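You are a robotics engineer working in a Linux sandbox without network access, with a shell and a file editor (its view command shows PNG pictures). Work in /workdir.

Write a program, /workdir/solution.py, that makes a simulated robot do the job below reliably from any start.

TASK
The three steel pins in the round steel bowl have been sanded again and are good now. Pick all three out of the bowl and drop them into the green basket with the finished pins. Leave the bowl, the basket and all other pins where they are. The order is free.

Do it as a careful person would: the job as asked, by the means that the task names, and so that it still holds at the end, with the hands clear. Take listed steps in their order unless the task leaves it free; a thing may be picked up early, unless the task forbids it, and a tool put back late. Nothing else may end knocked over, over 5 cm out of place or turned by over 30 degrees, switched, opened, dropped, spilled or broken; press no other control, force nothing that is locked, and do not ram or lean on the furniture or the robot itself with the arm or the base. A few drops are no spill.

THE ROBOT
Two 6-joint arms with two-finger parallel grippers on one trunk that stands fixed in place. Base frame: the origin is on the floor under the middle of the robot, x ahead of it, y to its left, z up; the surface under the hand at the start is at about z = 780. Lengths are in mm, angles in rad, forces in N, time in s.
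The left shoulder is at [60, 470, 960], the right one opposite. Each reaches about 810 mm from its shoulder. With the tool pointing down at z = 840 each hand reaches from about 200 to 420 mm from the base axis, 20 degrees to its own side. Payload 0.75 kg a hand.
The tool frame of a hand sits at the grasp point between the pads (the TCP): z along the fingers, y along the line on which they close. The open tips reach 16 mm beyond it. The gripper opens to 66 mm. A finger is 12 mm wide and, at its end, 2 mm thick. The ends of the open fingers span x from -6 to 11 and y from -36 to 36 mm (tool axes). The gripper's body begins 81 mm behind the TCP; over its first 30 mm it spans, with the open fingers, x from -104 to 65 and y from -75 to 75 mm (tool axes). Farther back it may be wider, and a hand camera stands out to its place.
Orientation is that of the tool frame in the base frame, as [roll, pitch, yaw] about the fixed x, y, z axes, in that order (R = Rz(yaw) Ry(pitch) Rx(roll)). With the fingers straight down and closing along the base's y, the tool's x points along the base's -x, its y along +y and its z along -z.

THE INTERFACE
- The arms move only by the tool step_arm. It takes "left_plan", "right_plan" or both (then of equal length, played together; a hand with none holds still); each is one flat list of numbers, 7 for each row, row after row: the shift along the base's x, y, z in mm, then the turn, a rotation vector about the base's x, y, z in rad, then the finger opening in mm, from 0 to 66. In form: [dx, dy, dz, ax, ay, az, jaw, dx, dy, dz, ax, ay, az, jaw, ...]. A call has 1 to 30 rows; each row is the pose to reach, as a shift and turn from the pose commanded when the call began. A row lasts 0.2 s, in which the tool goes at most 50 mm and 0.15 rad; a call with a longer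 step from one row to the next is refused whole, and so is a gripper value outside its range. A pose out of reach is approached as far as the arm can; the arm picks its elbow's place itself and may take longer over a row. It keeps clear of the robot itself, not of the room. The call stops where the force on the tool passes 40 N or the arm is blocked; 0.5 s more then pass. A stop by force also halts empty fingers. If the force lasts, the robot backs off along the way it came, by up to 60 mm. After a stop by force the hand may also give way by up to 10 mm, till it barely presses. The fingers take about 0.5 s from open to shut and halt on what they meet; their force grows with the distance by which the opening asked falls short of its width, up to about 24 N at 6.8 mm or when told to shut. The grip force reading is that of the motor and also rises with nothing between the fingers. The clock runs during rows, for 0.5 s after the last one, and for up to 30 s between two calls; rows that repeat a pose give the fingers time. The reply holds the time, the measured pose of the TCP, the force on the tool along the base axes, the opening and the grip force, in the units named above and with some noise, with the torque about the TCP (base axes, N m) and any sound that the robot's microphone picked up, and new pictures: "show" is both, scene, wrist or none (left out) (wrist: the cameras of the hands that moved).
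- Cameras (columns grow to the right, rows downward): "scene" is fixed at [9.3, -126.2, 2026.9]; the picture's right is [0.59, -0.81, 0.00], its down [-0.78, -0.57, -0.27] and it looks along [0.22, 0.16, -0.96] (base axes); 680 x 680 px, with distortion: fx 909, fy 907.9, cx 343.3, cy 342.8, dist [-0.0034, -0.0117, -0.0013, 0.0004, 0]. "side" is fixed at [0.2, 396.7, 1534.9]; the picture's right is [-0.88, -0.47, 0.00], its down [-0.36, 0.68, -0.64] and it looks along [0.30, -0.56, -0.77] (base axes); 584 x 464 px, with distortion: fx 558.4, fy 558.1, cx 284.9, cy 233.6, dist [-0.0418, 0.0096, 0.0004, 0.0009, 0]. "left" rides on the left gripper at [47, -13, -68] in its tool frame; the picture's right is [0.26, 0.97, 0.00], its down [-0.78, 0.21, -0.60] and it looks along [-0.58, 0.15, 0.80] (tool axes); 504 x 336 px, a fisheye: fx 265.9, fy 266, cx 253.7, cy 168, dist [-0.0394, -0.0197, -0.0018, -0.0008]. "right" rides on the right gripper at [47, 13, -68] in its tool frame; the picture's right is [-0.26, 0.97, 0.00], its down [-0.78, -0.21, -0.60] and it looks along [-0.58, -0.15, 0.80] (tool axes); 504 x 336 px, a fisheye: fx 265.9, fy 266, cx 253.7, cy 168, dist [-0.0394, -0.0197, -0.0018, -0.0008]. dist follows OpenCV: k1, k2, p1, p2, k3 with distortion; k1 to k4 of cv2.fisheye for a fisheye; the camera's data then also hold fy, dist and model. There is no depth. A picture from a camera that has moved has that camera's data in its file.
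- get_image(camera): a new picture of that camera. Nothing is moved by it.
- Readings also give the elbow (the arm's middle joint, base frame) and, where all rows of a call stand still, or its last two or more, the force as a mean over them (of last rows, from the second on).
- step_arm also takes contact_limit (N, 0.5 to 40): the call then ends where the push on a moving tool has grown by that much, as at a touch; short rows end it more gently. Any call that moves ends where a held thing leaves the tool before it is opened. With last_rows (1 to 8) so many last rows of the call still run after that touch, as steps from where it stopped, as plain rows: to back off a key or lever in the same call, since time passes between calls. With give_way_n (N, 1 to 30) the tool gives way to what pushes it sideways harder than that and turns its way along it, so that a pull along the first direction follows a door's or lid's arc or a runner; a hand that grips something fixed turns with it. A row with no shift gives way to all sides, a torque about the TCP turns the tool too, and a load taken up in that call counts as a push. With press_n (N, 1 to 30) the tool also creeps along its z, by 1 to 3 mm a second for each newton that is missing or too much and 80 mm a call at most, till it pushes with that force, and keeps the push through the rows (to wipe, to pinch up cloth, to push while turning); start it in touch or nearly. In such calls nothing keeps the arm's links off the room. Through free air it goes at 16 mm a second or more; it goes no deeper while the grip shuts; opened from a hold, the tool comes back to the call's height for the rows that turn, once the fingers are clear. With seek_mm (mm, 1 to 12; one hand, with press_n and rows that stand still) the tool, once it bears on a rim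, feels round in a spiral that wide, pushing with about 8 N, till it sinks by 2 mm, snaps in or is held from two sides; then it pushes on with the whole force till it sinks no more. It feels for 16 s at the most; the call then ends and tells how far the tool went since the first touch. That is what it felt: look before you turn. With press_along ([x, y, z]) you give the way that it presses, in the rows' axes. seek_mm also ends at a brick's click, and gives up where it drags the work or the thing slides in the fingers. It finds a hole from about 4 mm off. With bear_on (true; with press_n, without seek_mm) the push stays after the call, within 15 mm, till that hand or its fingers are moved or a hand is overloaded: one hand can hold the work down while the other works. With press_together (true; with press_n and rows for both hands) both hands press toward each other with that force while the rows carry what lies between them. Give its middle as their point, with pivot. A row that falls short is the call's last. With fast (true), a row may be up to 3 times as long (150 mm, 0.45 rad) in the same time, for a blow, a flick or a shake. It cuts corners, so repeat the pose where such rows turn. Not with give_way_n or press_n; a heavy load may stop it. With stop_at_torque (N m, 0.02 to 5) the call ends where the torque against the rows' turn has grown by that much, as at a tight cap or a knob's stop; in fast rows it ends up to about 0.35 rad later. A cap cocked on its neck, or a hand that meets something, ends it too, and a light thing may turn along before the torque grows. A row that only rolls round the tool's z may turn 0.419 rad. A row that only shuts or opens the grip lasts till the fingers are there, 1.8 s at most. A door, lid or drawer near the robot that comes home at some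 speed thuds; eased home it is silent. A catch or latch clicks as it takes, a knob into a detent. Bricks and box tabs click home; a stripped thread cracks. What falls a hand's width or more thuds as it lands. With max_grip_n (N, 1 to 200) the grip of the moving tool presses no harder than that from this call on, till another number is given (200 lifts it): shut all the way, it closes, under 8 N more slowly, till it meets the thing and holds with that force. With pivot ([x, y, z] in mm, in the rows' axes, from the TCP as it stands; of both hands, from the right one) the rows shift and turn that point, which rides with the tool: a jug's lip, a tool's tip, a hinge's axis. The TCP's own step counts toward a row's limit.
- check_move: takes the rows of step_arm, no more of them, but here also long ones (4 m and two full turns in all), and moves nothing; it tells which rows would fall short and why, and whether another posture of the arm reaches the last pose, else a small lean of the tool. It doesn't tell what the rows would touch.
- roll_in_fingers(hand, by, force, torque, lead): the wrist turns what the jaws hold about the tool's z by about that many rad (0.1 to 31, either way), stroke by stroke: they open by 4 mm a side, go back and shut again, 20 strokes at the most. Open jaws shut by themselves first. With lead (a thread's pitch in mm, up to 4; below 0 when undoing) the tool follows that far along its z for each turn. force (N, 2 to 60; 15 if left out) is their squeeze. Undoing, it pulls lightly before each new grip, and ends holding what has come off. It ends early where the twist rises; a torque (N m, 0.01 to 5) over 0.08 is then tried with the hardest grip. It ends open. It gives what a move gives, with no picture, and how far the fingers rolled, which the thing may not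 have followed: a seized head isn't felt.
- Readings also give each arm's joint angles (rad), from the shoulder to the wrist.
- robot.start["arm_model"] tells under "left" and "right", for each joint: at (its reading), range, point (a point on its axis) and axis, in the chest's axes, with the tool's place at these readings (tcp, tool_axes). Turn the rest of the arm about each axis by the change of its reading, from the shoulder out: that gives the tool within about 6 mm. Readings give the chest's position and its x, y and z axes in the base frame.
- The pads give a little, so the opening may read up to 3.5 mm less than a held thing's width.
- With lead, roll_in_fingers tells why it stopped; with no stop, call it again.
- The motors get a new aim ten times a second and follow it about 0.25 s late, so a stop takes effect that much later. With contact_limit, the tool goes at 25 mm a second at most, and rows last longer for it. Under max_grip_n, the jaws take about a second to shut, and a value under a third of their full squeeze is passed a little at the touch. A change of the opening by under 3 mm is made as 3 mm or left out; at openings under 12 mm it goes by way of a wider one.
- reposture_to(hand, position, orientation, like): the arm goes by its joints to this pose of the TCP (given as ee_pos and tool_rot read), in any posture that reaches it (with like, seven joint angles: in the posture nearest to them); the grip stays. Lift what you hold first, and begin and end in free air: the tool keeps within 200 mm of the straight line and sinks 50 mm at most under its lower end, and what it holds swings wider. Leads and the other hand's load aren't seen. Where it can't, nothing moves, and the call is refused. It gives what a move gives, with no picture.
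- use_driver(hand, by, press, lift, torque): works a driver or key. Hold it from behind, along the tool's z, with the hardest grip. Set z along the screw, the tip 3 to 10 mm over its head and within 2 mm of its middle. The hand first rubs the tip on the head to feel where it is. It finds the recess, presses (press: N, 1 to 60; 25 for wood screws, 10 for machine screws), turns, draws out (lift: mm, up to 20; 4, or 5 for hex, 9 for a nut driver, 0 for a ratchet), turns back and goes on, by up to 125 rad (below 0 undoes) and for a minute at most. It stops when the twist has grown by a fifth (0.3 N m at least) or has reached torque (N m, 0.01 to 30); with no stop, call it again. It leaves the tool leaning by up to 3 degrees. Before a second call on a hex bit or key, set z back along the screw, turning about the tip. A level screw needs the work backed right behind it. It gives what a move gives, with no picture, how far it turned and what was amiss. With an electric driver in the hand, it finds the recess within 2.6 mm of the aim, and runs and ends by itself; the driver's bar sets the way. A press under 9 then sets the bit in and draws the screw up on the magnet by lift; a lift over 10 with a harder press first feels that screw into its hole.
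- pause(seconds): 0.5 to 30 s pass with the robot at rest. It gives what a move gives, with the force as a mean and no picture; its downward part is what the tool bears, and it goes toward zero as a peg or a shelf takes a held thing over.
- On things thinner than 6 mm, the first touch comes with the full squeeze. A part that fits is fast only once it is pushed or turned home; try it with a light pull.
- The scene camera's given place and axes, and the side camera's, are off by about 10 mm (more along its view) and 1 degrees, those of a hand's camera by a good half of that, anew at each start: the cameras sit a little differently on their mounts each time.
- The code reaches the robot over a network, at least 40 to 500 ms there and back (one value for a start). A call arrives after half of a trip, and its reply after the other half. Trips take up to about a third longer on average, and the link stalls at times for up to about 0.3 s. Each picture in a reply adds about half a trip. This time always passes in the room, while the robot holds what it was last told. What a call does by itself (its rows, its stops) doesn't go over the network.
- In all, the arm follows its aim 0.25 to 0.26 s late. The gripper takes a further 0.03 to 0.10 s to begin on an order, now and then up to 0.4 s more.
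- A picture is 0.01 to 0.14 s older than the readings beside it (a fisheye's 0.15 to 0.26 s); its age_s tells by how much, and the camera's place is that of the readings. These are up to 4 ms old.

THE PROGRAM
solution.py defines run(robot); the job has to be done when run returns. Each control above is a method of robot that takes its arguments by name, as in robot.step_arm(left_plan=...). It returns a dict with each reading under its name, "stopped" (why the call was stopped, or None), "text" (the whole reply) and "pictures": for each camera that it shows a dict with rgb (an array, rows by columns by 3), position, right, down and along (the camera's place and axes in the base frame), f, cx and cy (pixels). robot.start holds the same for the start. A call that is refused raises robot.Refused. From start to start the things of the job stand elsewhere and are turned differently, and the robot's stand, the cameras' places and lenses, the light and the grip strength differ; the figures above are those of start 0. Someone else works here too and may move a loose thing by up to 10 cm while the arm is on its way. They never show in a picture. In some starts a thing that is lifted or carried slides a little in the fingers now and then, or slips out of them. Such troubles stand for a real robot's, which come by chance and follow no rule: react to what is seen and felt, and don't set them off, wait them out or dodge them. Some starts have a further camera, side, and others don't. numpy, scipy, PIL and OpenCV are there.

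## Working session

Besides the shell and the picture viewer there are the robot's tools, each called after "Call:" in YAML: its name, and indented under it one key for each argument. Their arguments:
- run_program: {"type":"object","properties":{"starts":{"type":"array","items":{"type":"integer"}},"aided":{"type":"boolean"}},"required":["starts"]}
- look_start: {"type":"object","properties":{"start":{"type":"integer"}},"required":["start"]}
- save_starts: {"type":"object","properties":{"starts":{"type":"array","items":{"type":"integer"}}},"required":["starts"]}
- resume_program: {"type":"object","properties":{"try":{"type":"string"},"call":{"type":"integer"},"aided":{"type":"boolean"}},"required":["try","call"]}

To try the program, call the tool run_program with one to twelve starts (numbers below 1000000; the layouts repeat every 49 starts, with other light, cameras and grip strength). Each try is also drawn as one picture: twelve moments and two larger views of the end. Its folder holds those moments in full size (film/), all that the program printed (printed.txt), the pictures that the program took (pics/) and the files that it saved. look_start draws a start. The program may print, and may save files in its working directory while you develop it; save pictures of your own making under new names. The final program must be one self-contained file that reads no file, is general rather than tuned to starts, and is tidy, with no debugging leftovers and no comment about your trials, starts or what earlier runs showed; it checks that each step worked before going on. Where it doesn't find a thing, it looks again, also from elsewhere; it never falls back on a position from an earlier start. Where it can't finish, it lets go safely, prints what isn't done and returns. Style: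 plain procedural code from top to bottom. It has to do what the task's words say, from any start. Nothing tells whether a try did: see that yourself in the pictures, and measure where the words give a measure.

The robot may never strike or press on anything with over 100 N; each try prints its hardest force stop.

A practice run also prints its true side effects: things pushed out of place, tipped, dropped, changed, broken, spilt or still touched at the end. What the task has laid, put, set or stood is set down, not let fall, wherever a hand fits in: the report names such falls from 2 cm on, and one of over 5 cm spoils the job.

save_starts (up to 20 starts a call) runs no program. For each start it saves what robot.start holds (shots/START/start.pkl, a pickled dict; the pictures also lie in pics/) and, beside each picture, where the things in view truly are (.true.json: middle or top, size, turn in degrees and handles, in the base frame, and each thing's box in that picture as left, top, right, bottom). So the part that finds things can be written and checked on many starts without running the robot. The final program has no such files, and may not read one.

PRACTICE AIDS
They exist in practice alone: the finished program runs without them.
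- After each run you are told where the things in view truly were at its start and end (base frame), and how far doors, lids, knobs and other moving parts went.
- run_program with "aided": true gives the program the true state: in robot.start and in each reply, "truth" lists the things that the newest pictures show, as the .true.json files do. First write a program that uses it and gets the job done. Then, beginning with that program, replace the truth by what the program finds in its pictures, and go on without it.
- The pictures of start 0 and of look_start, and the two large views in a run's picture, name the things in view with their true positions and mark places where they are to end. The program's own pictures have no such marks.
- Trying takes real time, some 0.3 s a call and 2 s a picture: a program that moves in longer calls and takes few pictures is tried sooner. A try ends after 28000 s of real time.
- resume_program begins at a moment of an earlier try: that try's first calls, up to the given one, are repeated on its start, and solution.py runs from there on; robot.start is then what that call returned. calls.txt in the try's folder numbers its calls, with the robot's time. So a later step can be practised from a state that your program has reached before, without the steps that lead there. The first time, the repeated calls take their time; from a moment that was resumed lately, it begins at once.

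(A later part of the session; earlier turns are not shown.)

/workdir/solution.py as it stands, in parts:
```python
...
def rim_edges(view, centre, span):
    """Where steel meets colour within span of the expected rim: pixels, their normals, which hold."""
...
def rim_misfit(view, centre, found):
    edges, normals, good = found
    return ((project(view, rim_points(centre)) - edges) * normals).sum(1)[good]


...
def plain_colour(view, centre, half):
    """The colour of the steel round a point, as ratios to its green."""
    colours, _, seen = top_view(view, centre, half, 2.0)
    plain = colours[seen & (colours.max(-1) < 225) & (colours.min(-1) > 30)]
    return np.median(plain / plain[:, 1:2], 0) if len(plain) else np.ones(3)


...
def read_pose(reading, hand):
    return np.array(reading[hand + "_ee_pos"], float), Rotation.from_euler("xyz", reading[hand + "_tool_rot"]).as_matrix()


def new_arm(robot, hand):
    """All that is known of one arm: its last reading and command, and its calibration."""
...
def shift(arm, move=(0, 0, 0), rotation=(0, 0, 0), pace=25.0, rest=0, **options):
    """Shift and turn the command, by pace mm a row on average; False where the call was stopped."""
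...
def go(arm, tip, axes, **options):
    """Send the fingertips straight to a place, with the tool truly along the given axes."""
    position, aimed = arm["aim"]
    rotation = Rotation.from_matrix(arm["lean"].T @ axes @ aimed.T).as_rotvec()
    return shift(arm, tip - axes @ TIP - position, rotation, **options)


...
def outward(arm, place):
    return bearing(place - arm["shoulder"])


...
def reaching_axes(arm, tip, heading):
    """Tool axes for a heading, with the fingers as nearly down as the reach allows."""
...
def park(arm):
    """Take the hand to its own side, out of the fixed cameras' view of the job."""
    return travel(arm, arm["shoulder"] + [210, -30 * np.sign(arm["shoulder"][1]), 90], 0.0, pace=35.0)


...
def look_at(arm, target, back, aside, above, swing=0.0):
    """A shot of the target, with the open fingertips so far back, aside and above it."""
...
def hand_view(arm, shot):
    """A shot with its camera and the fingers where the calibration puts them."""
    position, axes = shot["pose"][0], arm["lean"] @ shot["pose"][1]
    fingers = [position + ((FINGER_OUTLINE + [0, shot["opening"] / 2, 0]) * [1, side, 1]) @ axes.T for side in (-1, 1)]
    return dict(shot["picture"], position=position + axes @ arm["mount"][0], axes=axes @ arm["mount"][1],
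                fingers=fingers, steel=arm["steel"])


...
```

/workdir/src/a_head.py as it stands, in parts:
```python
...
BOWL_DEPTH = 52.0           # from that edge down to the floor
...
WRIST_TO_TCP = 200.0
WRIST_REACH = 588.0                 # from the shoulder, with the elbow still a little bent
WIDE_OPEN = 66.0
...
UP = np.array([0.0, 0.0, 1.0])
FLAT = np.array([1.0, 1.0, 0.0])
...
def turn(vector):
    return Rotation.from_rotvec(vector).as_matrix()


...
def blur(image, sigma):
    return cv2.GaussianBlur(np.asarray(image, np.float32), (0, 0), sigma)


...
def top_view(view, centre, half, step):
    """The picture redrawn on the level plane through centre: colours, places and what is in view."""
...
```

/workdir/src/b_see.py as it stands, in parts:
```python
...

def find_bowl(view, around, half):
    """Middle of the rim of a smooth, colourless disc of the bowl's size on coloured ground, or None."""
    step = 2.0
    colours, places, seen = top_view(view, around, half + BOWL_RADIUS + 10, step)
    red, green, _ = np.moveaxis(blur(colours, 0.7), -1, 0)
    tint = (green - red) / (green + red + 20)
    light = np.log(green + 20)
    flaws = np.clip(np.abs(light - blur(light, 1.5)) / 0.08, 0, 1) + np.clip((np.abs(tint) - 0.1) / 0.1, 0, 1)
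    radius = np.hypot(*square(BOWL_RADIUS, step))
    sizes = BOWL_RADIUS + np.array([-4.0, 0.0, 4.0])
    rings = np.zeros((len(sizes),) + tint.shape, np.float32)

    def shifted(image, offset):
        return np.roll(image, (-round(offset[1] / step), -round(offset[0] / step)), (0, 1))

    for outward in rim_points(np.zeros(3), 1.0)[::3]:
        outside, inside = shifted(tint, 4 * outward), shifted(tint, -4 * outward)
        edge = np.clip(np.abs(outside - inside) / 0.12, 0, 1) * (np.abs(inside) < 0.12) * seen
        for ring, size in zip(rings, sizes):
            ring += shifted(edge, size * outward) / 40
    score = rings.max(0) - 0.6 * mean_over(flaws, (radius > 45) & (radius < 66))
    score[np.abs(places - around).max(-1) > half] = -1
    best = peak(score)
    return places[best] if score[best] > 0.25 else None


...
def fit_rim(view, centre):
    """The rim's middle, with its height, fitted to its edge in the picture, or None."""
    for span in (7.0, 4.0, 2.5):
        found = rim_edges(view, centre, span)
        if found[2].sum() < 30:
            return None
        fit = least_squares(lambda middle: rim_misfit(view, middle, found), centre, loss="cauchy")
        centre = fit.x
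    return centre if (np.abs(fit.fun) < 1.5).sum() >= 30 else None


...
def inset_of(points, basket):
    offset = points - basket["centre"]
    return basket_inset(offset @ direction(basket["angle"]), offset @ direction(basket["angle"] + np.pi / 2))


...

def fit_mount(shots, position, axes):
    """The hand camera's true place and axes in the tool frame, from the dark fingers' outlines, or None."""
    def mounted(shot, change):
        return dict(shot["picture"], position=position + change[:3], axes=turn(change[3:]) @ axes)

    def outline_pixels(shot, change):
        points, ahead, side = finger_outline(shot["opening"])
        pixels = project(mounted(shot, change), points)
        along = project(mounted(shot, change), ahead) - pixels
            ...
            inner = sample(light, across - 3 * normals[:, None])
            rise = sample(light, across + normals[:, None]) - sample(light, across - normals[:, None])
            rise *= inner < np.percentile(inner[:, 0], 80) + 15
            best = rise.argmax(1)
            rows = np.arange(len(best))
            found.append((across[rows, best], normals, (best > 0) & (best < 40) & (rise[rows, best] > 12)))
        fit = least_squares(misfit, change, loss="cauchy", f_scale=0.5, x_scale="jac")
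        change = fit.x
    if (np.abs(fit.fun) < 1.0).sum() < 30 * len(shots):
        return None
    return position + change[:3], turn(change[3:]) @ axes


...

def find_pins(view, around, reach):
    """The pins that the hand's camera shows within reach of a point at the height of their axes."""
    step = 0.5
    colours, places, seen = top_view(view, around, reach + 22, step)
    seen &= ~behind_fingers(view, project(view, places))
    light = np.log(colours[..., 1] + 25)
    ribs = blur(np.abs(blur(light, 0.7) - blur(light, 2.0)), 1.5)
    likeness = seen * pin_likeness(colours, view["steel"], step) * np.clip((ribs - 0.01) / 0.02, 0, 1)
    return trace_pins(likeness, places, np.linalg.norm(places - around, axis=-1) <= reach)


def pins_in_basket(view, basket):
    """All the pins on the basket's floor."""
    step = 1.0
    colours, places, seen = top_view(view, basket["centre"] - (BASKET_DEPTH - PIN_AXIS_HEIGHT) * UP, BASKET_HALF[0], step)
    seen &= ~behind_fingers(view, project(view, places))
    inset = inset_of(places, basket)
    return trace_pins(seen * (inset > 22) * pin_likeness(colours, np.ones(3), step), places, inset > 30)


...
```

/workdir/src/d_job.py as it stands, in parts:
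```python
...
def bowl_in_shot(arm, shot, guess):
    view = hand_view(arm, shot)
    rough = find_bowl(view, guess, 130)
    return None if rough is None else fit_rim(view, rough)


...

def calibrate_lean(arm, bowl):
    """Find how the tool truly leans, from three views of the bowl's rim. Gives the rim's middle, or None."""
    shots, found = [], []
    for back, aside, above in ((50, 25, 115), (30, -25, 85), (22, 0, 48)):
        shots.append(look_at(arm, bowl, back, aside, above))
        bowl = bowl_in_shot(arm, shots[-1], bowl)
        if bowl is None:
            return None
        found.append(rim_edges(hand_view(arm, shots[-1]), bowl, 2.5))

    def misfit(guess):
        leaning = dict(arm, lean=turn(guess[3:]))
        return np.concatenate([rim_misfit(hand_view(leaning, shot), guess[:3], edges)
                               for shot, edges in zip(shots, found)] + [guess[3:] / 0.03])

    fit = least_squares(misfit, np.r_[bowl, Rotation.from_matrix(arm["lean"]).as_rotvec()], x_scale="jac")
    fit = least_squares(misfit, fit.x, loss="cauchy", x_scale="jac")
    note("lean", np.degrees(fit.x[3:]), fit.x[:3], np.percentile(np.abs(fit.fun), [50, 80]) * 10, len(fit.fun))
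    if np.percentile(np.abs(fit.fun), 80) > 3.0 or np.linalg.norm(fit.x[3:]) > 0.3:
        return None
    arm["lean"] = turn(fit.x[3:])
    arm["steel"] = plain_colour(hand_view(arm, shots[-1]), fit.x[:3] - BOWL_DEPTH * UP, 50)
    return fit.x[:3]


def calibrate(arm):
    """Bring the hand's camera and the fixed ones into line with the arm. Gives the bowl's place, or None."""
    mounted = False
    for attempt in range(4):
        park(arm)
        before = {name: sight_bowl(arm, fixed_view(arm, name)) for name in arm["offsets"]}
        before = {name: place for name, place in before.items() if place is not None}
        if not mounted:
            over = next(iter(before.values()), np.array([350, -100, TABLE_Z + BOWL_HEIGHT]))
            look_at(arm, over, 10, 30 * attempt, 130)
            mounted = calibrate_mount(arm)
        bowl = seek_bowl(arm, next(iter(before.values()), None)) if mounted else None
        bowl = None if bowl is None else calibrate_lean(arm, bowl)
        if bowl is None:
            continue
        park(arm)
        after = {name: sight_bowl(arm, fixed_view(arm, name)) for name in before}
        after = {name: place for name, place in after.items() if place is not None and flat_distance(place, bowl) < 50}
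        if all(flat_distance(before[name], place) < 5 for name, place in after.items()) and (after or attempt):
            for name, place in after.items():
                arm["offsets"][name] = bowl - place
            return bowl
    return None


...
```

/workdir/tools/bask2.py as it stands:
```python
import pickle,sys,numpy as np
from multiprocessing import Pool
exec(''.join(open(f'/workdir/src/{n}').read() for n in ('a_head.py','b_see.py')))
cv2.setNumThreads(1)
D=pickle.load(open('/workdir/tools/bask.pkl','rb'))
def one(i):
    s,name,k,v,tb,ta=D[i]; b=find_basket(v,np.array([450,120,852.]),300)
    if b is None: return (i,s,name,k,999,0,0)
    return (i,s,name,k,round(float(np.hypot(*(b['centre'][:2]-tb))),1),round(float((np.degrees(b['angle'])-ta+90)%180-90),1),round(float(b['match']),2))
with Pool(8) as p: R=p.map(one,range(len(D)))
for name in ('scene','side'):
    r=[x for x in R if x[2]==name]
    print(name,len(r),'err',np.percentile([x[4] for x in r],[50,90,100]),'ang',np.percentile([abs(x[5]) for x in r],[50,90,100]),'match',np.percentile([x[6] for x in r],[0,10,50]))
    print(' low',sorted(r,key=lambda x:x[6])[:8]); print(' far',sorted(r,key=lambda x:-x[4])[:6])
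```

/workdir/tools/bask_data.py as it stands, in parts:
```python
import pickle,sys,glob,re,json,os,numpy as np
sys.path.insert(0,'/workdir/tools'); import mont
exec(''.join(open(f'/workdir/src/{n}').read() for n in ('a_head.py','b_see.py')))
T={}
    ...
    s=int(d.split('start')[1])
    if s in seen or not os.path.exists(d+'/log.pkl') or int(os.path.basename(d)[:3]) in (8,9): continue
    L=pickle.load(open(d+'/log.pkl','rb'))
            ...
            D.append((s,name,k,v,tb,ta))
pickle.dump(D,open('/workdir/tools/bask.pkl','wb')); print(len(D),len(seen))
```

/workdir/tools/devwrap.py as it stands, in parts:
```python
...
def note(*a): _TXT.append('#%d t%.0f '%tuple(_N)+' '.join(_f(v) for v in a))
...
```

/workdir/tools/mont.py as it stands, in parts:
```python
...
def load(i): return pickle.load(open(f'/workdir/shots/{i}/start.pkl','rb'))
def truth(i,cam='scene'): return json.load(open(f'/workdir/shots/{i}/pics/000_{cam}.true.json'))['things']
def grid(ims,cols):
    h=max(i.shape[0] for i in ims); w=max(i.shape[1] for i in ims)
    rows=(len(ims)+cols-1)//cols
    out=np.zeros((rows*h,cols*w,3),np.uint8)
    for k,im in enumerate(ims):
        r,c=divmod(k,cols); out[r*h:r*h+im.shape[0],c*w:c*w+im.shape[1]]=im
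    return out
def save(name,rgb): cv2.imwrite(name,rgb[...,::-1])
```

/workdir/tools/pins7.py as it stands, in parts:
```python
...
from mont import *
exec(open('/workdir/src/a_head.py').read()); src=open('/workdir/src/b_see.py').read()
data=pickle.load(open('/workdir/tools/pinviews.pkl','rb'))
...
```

```bash
cd /workdir && cat > tools/bask3.py <<'E'
import pickle,sys,numpy as np
sys.path.insert(0,'/workdir/tools'); import mont
exec(''.join(open(f'/workdir/src/{n}').read() for n in ('a_head.py','b_see.py')))
D=pickle.load(open('/workdir/tools/bask.pkl','rb'))
ims=[];ev=[];e2=[]
for i in (150,24,28,88,159,75,3):
    s,name,k,v,tb,ta=D[i]
    colours,places,seen=top_view(v,np.r_[tb,852.],220,2.0)
    red, green, blue = np.moveaxis(colours, -1, 0)
    c2,_,s2=top_view(v,np.array([450,120,852.]),477,3.0); r,g,b=np.moveaxis(c2,-1,0)
    mat=np.percentile(g[s2&(g>1.08*r+4)&(g>b)],30)
    greenish = seen & (green > 1.08 * red + 4) & (green > blue)
    pale = greenish * np.clip((green / mat - 1.3) / 0.3, 0, 1) * np.clip((green / (blue + 1) - 1.02) / 0.06, 0, 1)
    hidden = ~seen | ((np.ptp(colours, axis=-1) < 0.2 * green) & (green < 1.5 * mat))
    evidence = np.where(hidden, 0, 2 * pale - 1)
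    ims.append(colours.astype(np.uint8)); ev.append(np.repeat((127+127*evidence)[...,None],3,-1).astype(np.uint8))
    ins=inset_of(places,{'centre':np.r_[tb,852.],'angle':np.radians(ta)})
    print(s,name,'mat',mat,'rim',np.median(colours[(ins>5)&(ins<14)],0),'wall',np.median(colours[(ins>22)&(ins<34)],0),'out',np.median(colours[(ins<-10)&(ins>-25)],0),np.percentile(colours[(ins<-10)&(ins>-25)],90,axis=0))
    lg=np.log(blur(colours,0.7)+20); t=lg[...,1]-lg[...,2]
    e2.append(np.repeat(np.clip(t*1000,0,255)[...,None],3,-1).astype(np.uint8))
mont.save('/workdir/view/b3.png',mont.grid(ims+ev+e2,7))
E
python3 tools/bask3.py
```

```text
8 scene mat 115.65625 rim [182.89844 245.77734 223.34717] wall [126.171875 196.73926  167.81348 ] out [ 85.42236 127.44922 117.09863] [176.64062 236.9375  214.03125]
23 scene mat 115.29961 rim [171.72656 239.43408 208.66748] wall [126.9917  199.65234 167.22363] out [ 78.16016 119.      108.65625] [146.02188 212.48125 181.64688]
22 scene mat 121.65625 rim [193.65918 248.28662 219.5332 ] wall [147.63672 217.24023 179.30078] out [ 78.19629 135.9668  118.35205] [223.25948 181.00078 181.89648]
62 scene mat 102.53125 rim [146.88281 217.93652 203.12744] wall [104.36084 179.56934 159.96289] out [ 53.      111.94238 105.75   ] [177.67343 163.2492  174.88867]
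3 side mat 92.74336 rim [138.625   194.93262 181.82812] wall [107.890625 166.54053  151.75781 ] out [56.808105 98.441895 99.072266] [159.01347 202.      194.68436]
490001 side mat 101.515625 rim [147.83691 227.62305 216.5586 ] wall [107.63867 185.81445 171.41602] out [32.259766 99.5625   91.20459 ] [106.23435 127.38045 117.49316]
29 side mat 114.40625 rim [187.06445 246.19434 231.65723] wall [123.40723 189.5835  166.76807] out [ 45.759277 108.390625 102.90625 ] [176.5625  220.55174 210.64296]
```

View /workdir/view/b3.png

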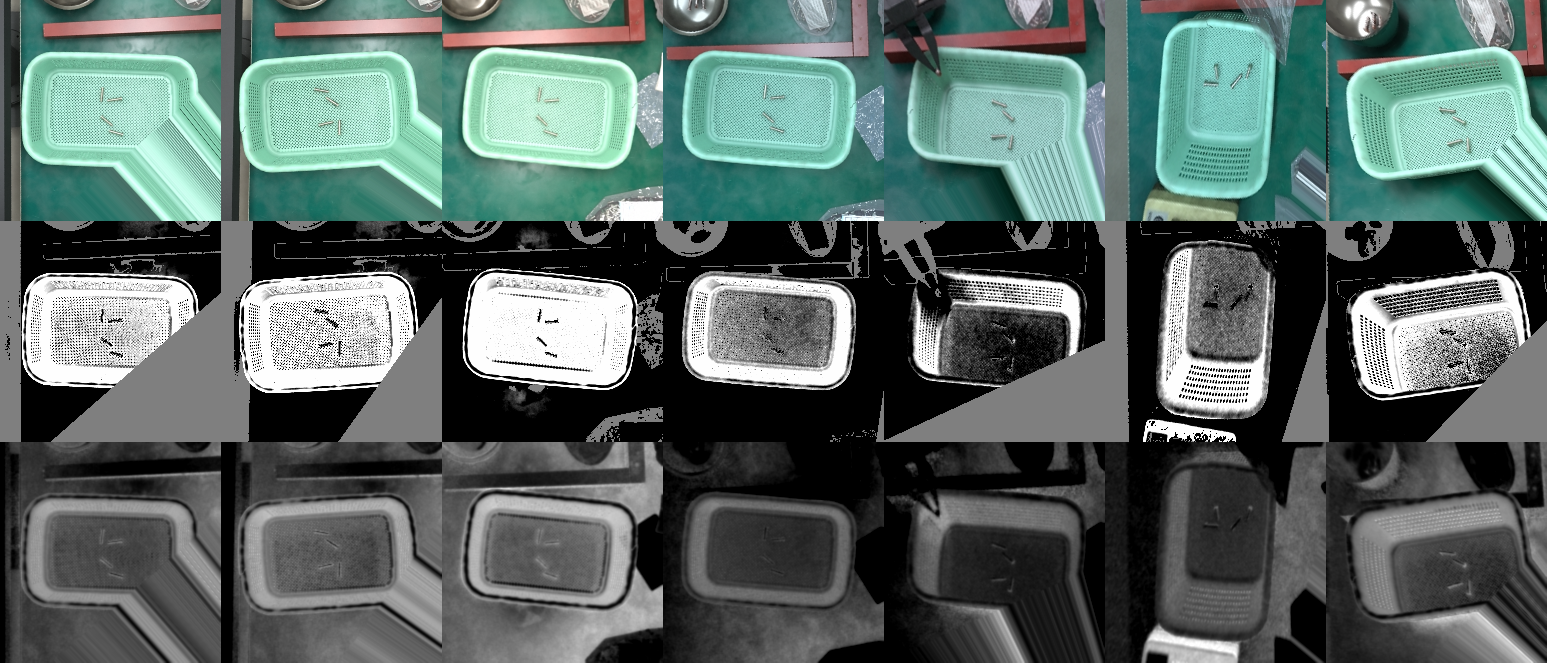

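```bash
cd /workdir && python3 - <<'E'
p='src/b_see.py'; s=open(p).read()
old=s[s.index("    greenish = seen & (green > 1.08 * red + 4) & (green > blue)"):s.index("    hidden = ~seen | ((np.ptp")]
new='''    greenish = seen & (green > 1.08 * red + 4) & (green > 0.92 * blue)
    if greenish.sum() < 1000:
        return None
    mat = np.percentile(green[greenish], 30)
    pale = (greenish | (green > 235)) * np.clip((green / mat - 1.3) / 0.3, 0, 1)
'''
s=s.replace(old,new); open(p,'w').write(s)
E
python3 tools/bask2.py
```

```text
scene 124 err [ 4.5   8.67 10.1 ] ang [0.5 1.2 2. ] match [0.51 0.64 0.81]
 low [(150, 8, 'scene', 0, 1.7, -0.6, 0.51), (56, 735003, 'scene', 0, 4.4, -0.3, 0.56), (57, 735003, 'scene', 1, 4.5, -0.3, 0.56), (58, 735003, 'scene', 2, 4.5, -0.4, 0.56), (108, 57, 'scene', 0, 3.6, 0.1, 0.6), (109, 57, 'scene', 1, 3.6, 0.1, 0.6), (110, 57, 'scene', 2, 3.5, 0.1, 0.6), (25, 23, 'scene', 1, 5.2, 1.2, 0.61)]
 far [(44, 98004, 'scene', 0, 10.1, 1.0, 0.84), (45, 98004, 'scene', 1, 10.0, 1.0, 0.84), (46, 98004, 'scene', 2, 10.0, 1.0, 0.84), (6, 28, 'scene', 2, 9.7, -0.2, 0.83), (4, 28, 'scene', 0, 9.6, -0.2, 0.83), (5, 28, 'scene', 1, 9.6, -0.2, 0.84)]
side 36 err [ 4.45  7.85 10.2 ] ang [0.4 1.  1.4] match [0.59  0.66  0.785]
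 low [(119, 55, 'side', 0, 7.4, -0.4, 0.59), (159, 3, 'side', 0, 7.9, -0.7, 0.6), (39, 20, 'side', 0, 1.9, -1.0, 0.61), (23, 24, 'side', 0, 2.6, -0.4, 0.66), (135, 18, 'side', 0, 3.1, 0.0, 0.66), (3, 29, 'side', 0, 7.2, -0.1, 0.68), (83, 245011, 'side', 0, 7.7, 0.3, 0.7), (95, 61, 'side', 0, 4.7, 0.2, 0.71)]
 far [(107, 58, 'side', 0, 10.2, 0.6, 0.83), (11, 27, 'side', 0, 8.9, 0.3, 0.83), (131, 50, 'side', 0, 7.9, 0.6, 0.81), (159, 3, 'side', 0, 7.9, -0.7, 0.6), (7, 28, 'side', 0, 7.8, 0.3, 0.84), (83, 245011, 'side', 0, 7.7, 0.3, 0.7)]
```

```bash
cd /workdir && cat > tools/margins.py <<'E'
import pickle,sys,glob,os,numpy as np
from multiprocessing import Pool
src=''.join(open(f'/workdir/src/{n}').read() for n in ('a_head.py','b_see.py'))
src=src.replace("    return places[best] if score[best] > 0.25 else None","    M.append(float(score[best]))\n    return places[best] if score[best] > 0.25 else None")
src=src.replace("    return centre if (np.abs(fit.fun) < 1.5).sum() >= 30 else None","    M.append(int((np.abs(fit.fun) < 1.5).sum()))\n    return centre if (np.abs(fit.fun) < 1.5).sum() >= 30 else None")
src=src.replace("    if (np.abs(fit.fun) < 1.0).sum() < 30 * len(shots):","    M.append(int((np.abs(fit.fun) < 1.0).sum()/len(shots)))\n    if (np.abs(fit.fun) < 1.0).sum() < 30 * len(shots):")
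M=[]; exec(src); cv2.setNumThreads(1)
def one(d):
    L=pickle.load(open(d+'/log.pkl','rb')); out=[]; n=os.path.basename(d)
    for i,l in enumerate(L):
        if l[0]!='fn': continue
        if l[1] in ('find_bowl','fit_rim','fit_mount'):
            M.clear(); globals()[l[1]](*l[2])
            kind=l[1]+('' if l[1]=='fit_mount' else '_hand' if 'fingers' in l[2][0] else '_%d'%l[2][0]['rgb'].shape[0])
            out.append((kind,round(M[-1],2) if M else -1,n,i))
        if l[1]=='find_pins': out+= [('pin',round(p['match'],2),n,i) for p in l[3]]
        if l[1]=='pins_in_basket': out+= [('bpin',round(p['match'],2),n,i) for p in l[3]]
    return out
ds=[d for r in sys.argv[1:] for d in sorted(glob.glob(f'/workdir/runs/{r}_start*'))]
with Pool(2) as p: R=sum(p.map(one,ds),[])
for k in sorted({r[0] for r in R}):
    r=sorted([x[1:] for x in R if x[0]==k]); print(k,len(r),'med',r[len(r)//2][0],r[:5])
E
time python3 tools/margins.py 011 013 014
```

```text
bpin 632 med 0.8 [(np.float64(0.4), '014_start23', 126), (np.float64(0.41), '014_start23', 93), (np.float64(0.43), '014_start23', 126), (np.float64(0.46), '014_start23', 93), (np.float64(0.46), '014_start29', 42)]
find_bowl_464 56 med 0.63 [(0.3, '014_start27', 36), (0.31, '014_start27', 6), (0.44, '013_start490000', 36), (0.45, '013_start490000', 6), (0.5, '014_start25', 6)]
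find_bowl_680 56 med 0.8 [(0.56, '014_start25', 4), (0.56, '014_start25', 34), (0.61, '013_start245010', 4), (0.61, '013_start245010', 34), (0.63, '011_start53', 4)]
find_bowl_hand 196 med 0.57 [(0.41, '011_start56', 18), (0.44, '011_start53', 31), (0.45, '011_start50', 30), (0.46, '011_start53', 102), (0.46, '011_start54', 30)]
fit_mount 28 med 58 [(53, '013_start490001', 15), (55, '014_start22', 15), (55, '014_start25', 15), (55, '014_start29', 15), (56, '011_start50', 15)]
fit_rim_hand 196 med 76 [(40, '013_start245010', 31), (54, '011_start50', 31), (54, '011_start54', 31), (55, '013_start4907', 31), (56, '011_start53', 32)]
pin 336 med 0.85 [(np.float64(0.54), '013_start980008', 75), (np.float64(0.62), '013_start980008', 51), (np.float64(0.62), '014_start22', 103), (np.float64(0.63), '013_start245010', 51), (np.float64(0.63), '013_start980008', 47)]
real	0m14.370s
user	0m23.545s
sys	0m1.137s
```

```bash
cd /workdir && python3 - <<'E'
p='src/d_job.py'; s=open(p).read()
old=s[s.index("def calibrate_lean(arm, bowl):"):s.index("def calibrate(arm):")]
new='''def calibrate_lean(arm, bowl):
    """Find how the tool truly leans, from three views of the bowl's rim. Gives the rim's middle, or None."""
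    def misfit(guess):
        leaning = dict(arm, lean=turn(guess[3:]))
        return np.concatenate([rim_misfit(hand_view(leaning, shot), guess[:3], edges)
                               for shot, edges in zip(shots, found)] + [guess[3:] / 0.03])

    shots, found = [], []
    for back, aside, above in ((50, 25, 115), (30, -25, 85), (22, 0, 48)):
        shots.append(look_at(arm, bowl, back, aside, above))
        bowl = bowl_in_shot(arm, shots[-1], bowl)
        if bowl is None:
            return None
        found.append(rim_edges(hand_view(arm, shots[-1]), bowl, 2.5))
        if len(shots) > 1:
            fit = least_squares(misfit, np.r_[bowl, Rotation.from_matrix(arm["lean"]).as_rotvec()], x_scale="jac")
            fit = least_squares(misfit, fit.x, loss="cauchy", x_scale="jac")
            note("lean", np.degrees(fit.x[3:]), fit.x[:3], np.percentile(np.abs(fit.fun), [50, 80]) * 10, len(fit.fun))
            if np.percentile(np.abs(fit.fun), 80) > 3.0 or np.linalg.norm(fit.x[3:]) > 0.3:
                return None
            bowl, arm["lean"] = fit.x[:3], turn(fit.x[3:])
    arm["steel"] = plain_colour(hand_view(arm, shots[-1]), bowl - BOWL_DEPTH * UP, 50)
    return bowl


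'''
s=s.replace(old,new)
s=s.replace("    for attempt in range(4):\n        park(arm)\n","    for attempt in range(4):\n        arm[\"lean\"] = np.eye(3)\n        park(arm)\n")
open(p,'w').write(s)
p='src/a_head.py'; s=open(p).read()
s=s.replace("WRIST_REACH = 588.0 ","WRIST_REACH = 576.0 "); open(p,'w').write(s)
E
cat > tools/hook_move.py <<'E'

# dev hook: an arm plays the other person and drags the bowl or the basket
_CASES={  # basket x at the start -> what, before which call, shift, cameras
 371:("bowl",5,(-20,-80),"no side"), 479:("bowl",15,(-30,-70),""), 552:("bowl",19,(-40,-40),"no side"), 508:("bowl",28,(-10,-85),""),
 420:("basket","carry",(60,70),"no side"), 462:("basket","pick",(-50,75),""), 481:("bowl",48,(-25,-60),"no side"), 408:("basket","carry",(90,0),""),
 393:("none",0,(0,0),"blind"), 527:("basket","carry",(0,95),"blind")}
class _Person:
    def __init__(s,r):
        s.r=r; s.Refused=r.Refused; s.n=0; s.last=r.start; s.aim=read_pose(r.start,"right"); s.jaw=66.0
        s.truth={t["name"]:t for t in r.start["truth"]}
        s.basket=np.array(s.truth["green basket"]["centre"]); s.bowl=np.mean([t["centre"] for t in r.start["truth"] if t["name"]=="rejected pin"],0)
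        s.case=_CASES[round(s.basket[0])]; s.done=s.case[0]=="none"; note("CASE",s.case)
        s.start=dict(r.start); s.start["pictures"]={k:v for k,v in r.start["pictures"].items() if k!="side" or not s.case[3]}
    def __getattr__(s,n): return getattr(s.r,n)
    def get_image(s,**k):
        s.n+=1; out=dict(s.r.get_image(**k))
        if s.case[3]=="blind": out["pictures"]={c:dict(p,rgb=p["rgb"]*0+20) for c,p in out["pictures"].items()}
        return out
    def step_arm(s,**k):
        s.n+=1
        if "right_plan" in k and not s.done:
            p=np.array(k["right_plan"]).reshape(-1,7); what,when,by,_=s.case
            if (when=="carry" and p[-1,6]==0 and np.hypot(*p[-1,:2])>80) or (when=="pick" and p[-1,6]==0) or (isinstance(when,int) and s.n>=when):
                s.done=True; by=np.r_[by,0.]; u=by/np.linalg.norm(by); hand="right" if what=="bowl" else "left"
                a=new_arm(s.r,hand); a["reading"]=s.last; a["aim"]=s.aim if hand=="right" else read_pose(s.last,"left"); home=a["aim"]; a["jaw"]=0.0
                if what=="bowl": c=s.bowl*FLAT+818*UP; far=by+u*50
                else:
                    b={"centre":s.basket,"angle":np.radians(s.truth["green basket"]["yaw"]+90)}; c=s.basket*FLAT+835*UP
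                    while inset_of(c+u,b)>80: c=c+u
                    far=by+u*42
                h=outward(a,c)
                for t in (c+90*UP,c,c+far,c+far-u*20,c+far-u*20+100*UP): go(a,t,reaching_axes(a,t,h),pace=25 if t[2]>850 else 10)
                a["jaw"]=s.jaw if hand=="right" else 66.0
                shift(a,home[0]-a["aim"][0],Rotation.from_matrix(home[1]@a["aim"][1].T).as_rotvec(),rest=2); note("MOVED",what,by)
        out=s.r.step_arm(**k); s.last=out
        if "right_plan" in k:
            p=np.array(k["right_plan"]).reshape(-1,7)[-1]; s.jaw=p[6]
            s.aim=read_pose(out,"right") if out["stopped"] else (s.aim[0]+p[:3],turn(p[3:6])@s.aim[1])
        return out
_run0=run
def run(robot): _run0(_Person(robot))
_TRACE=("pick","deliver","put_back","seek_lost_pins","lower_onto","seek_bowl","calibrate_lean","calibrate")
E
cat src/[a-d]_*.py tools/hook_move.py tools/devwrap.py > solution.py; python3 -c "import solution"
```

```text
(no output)
```

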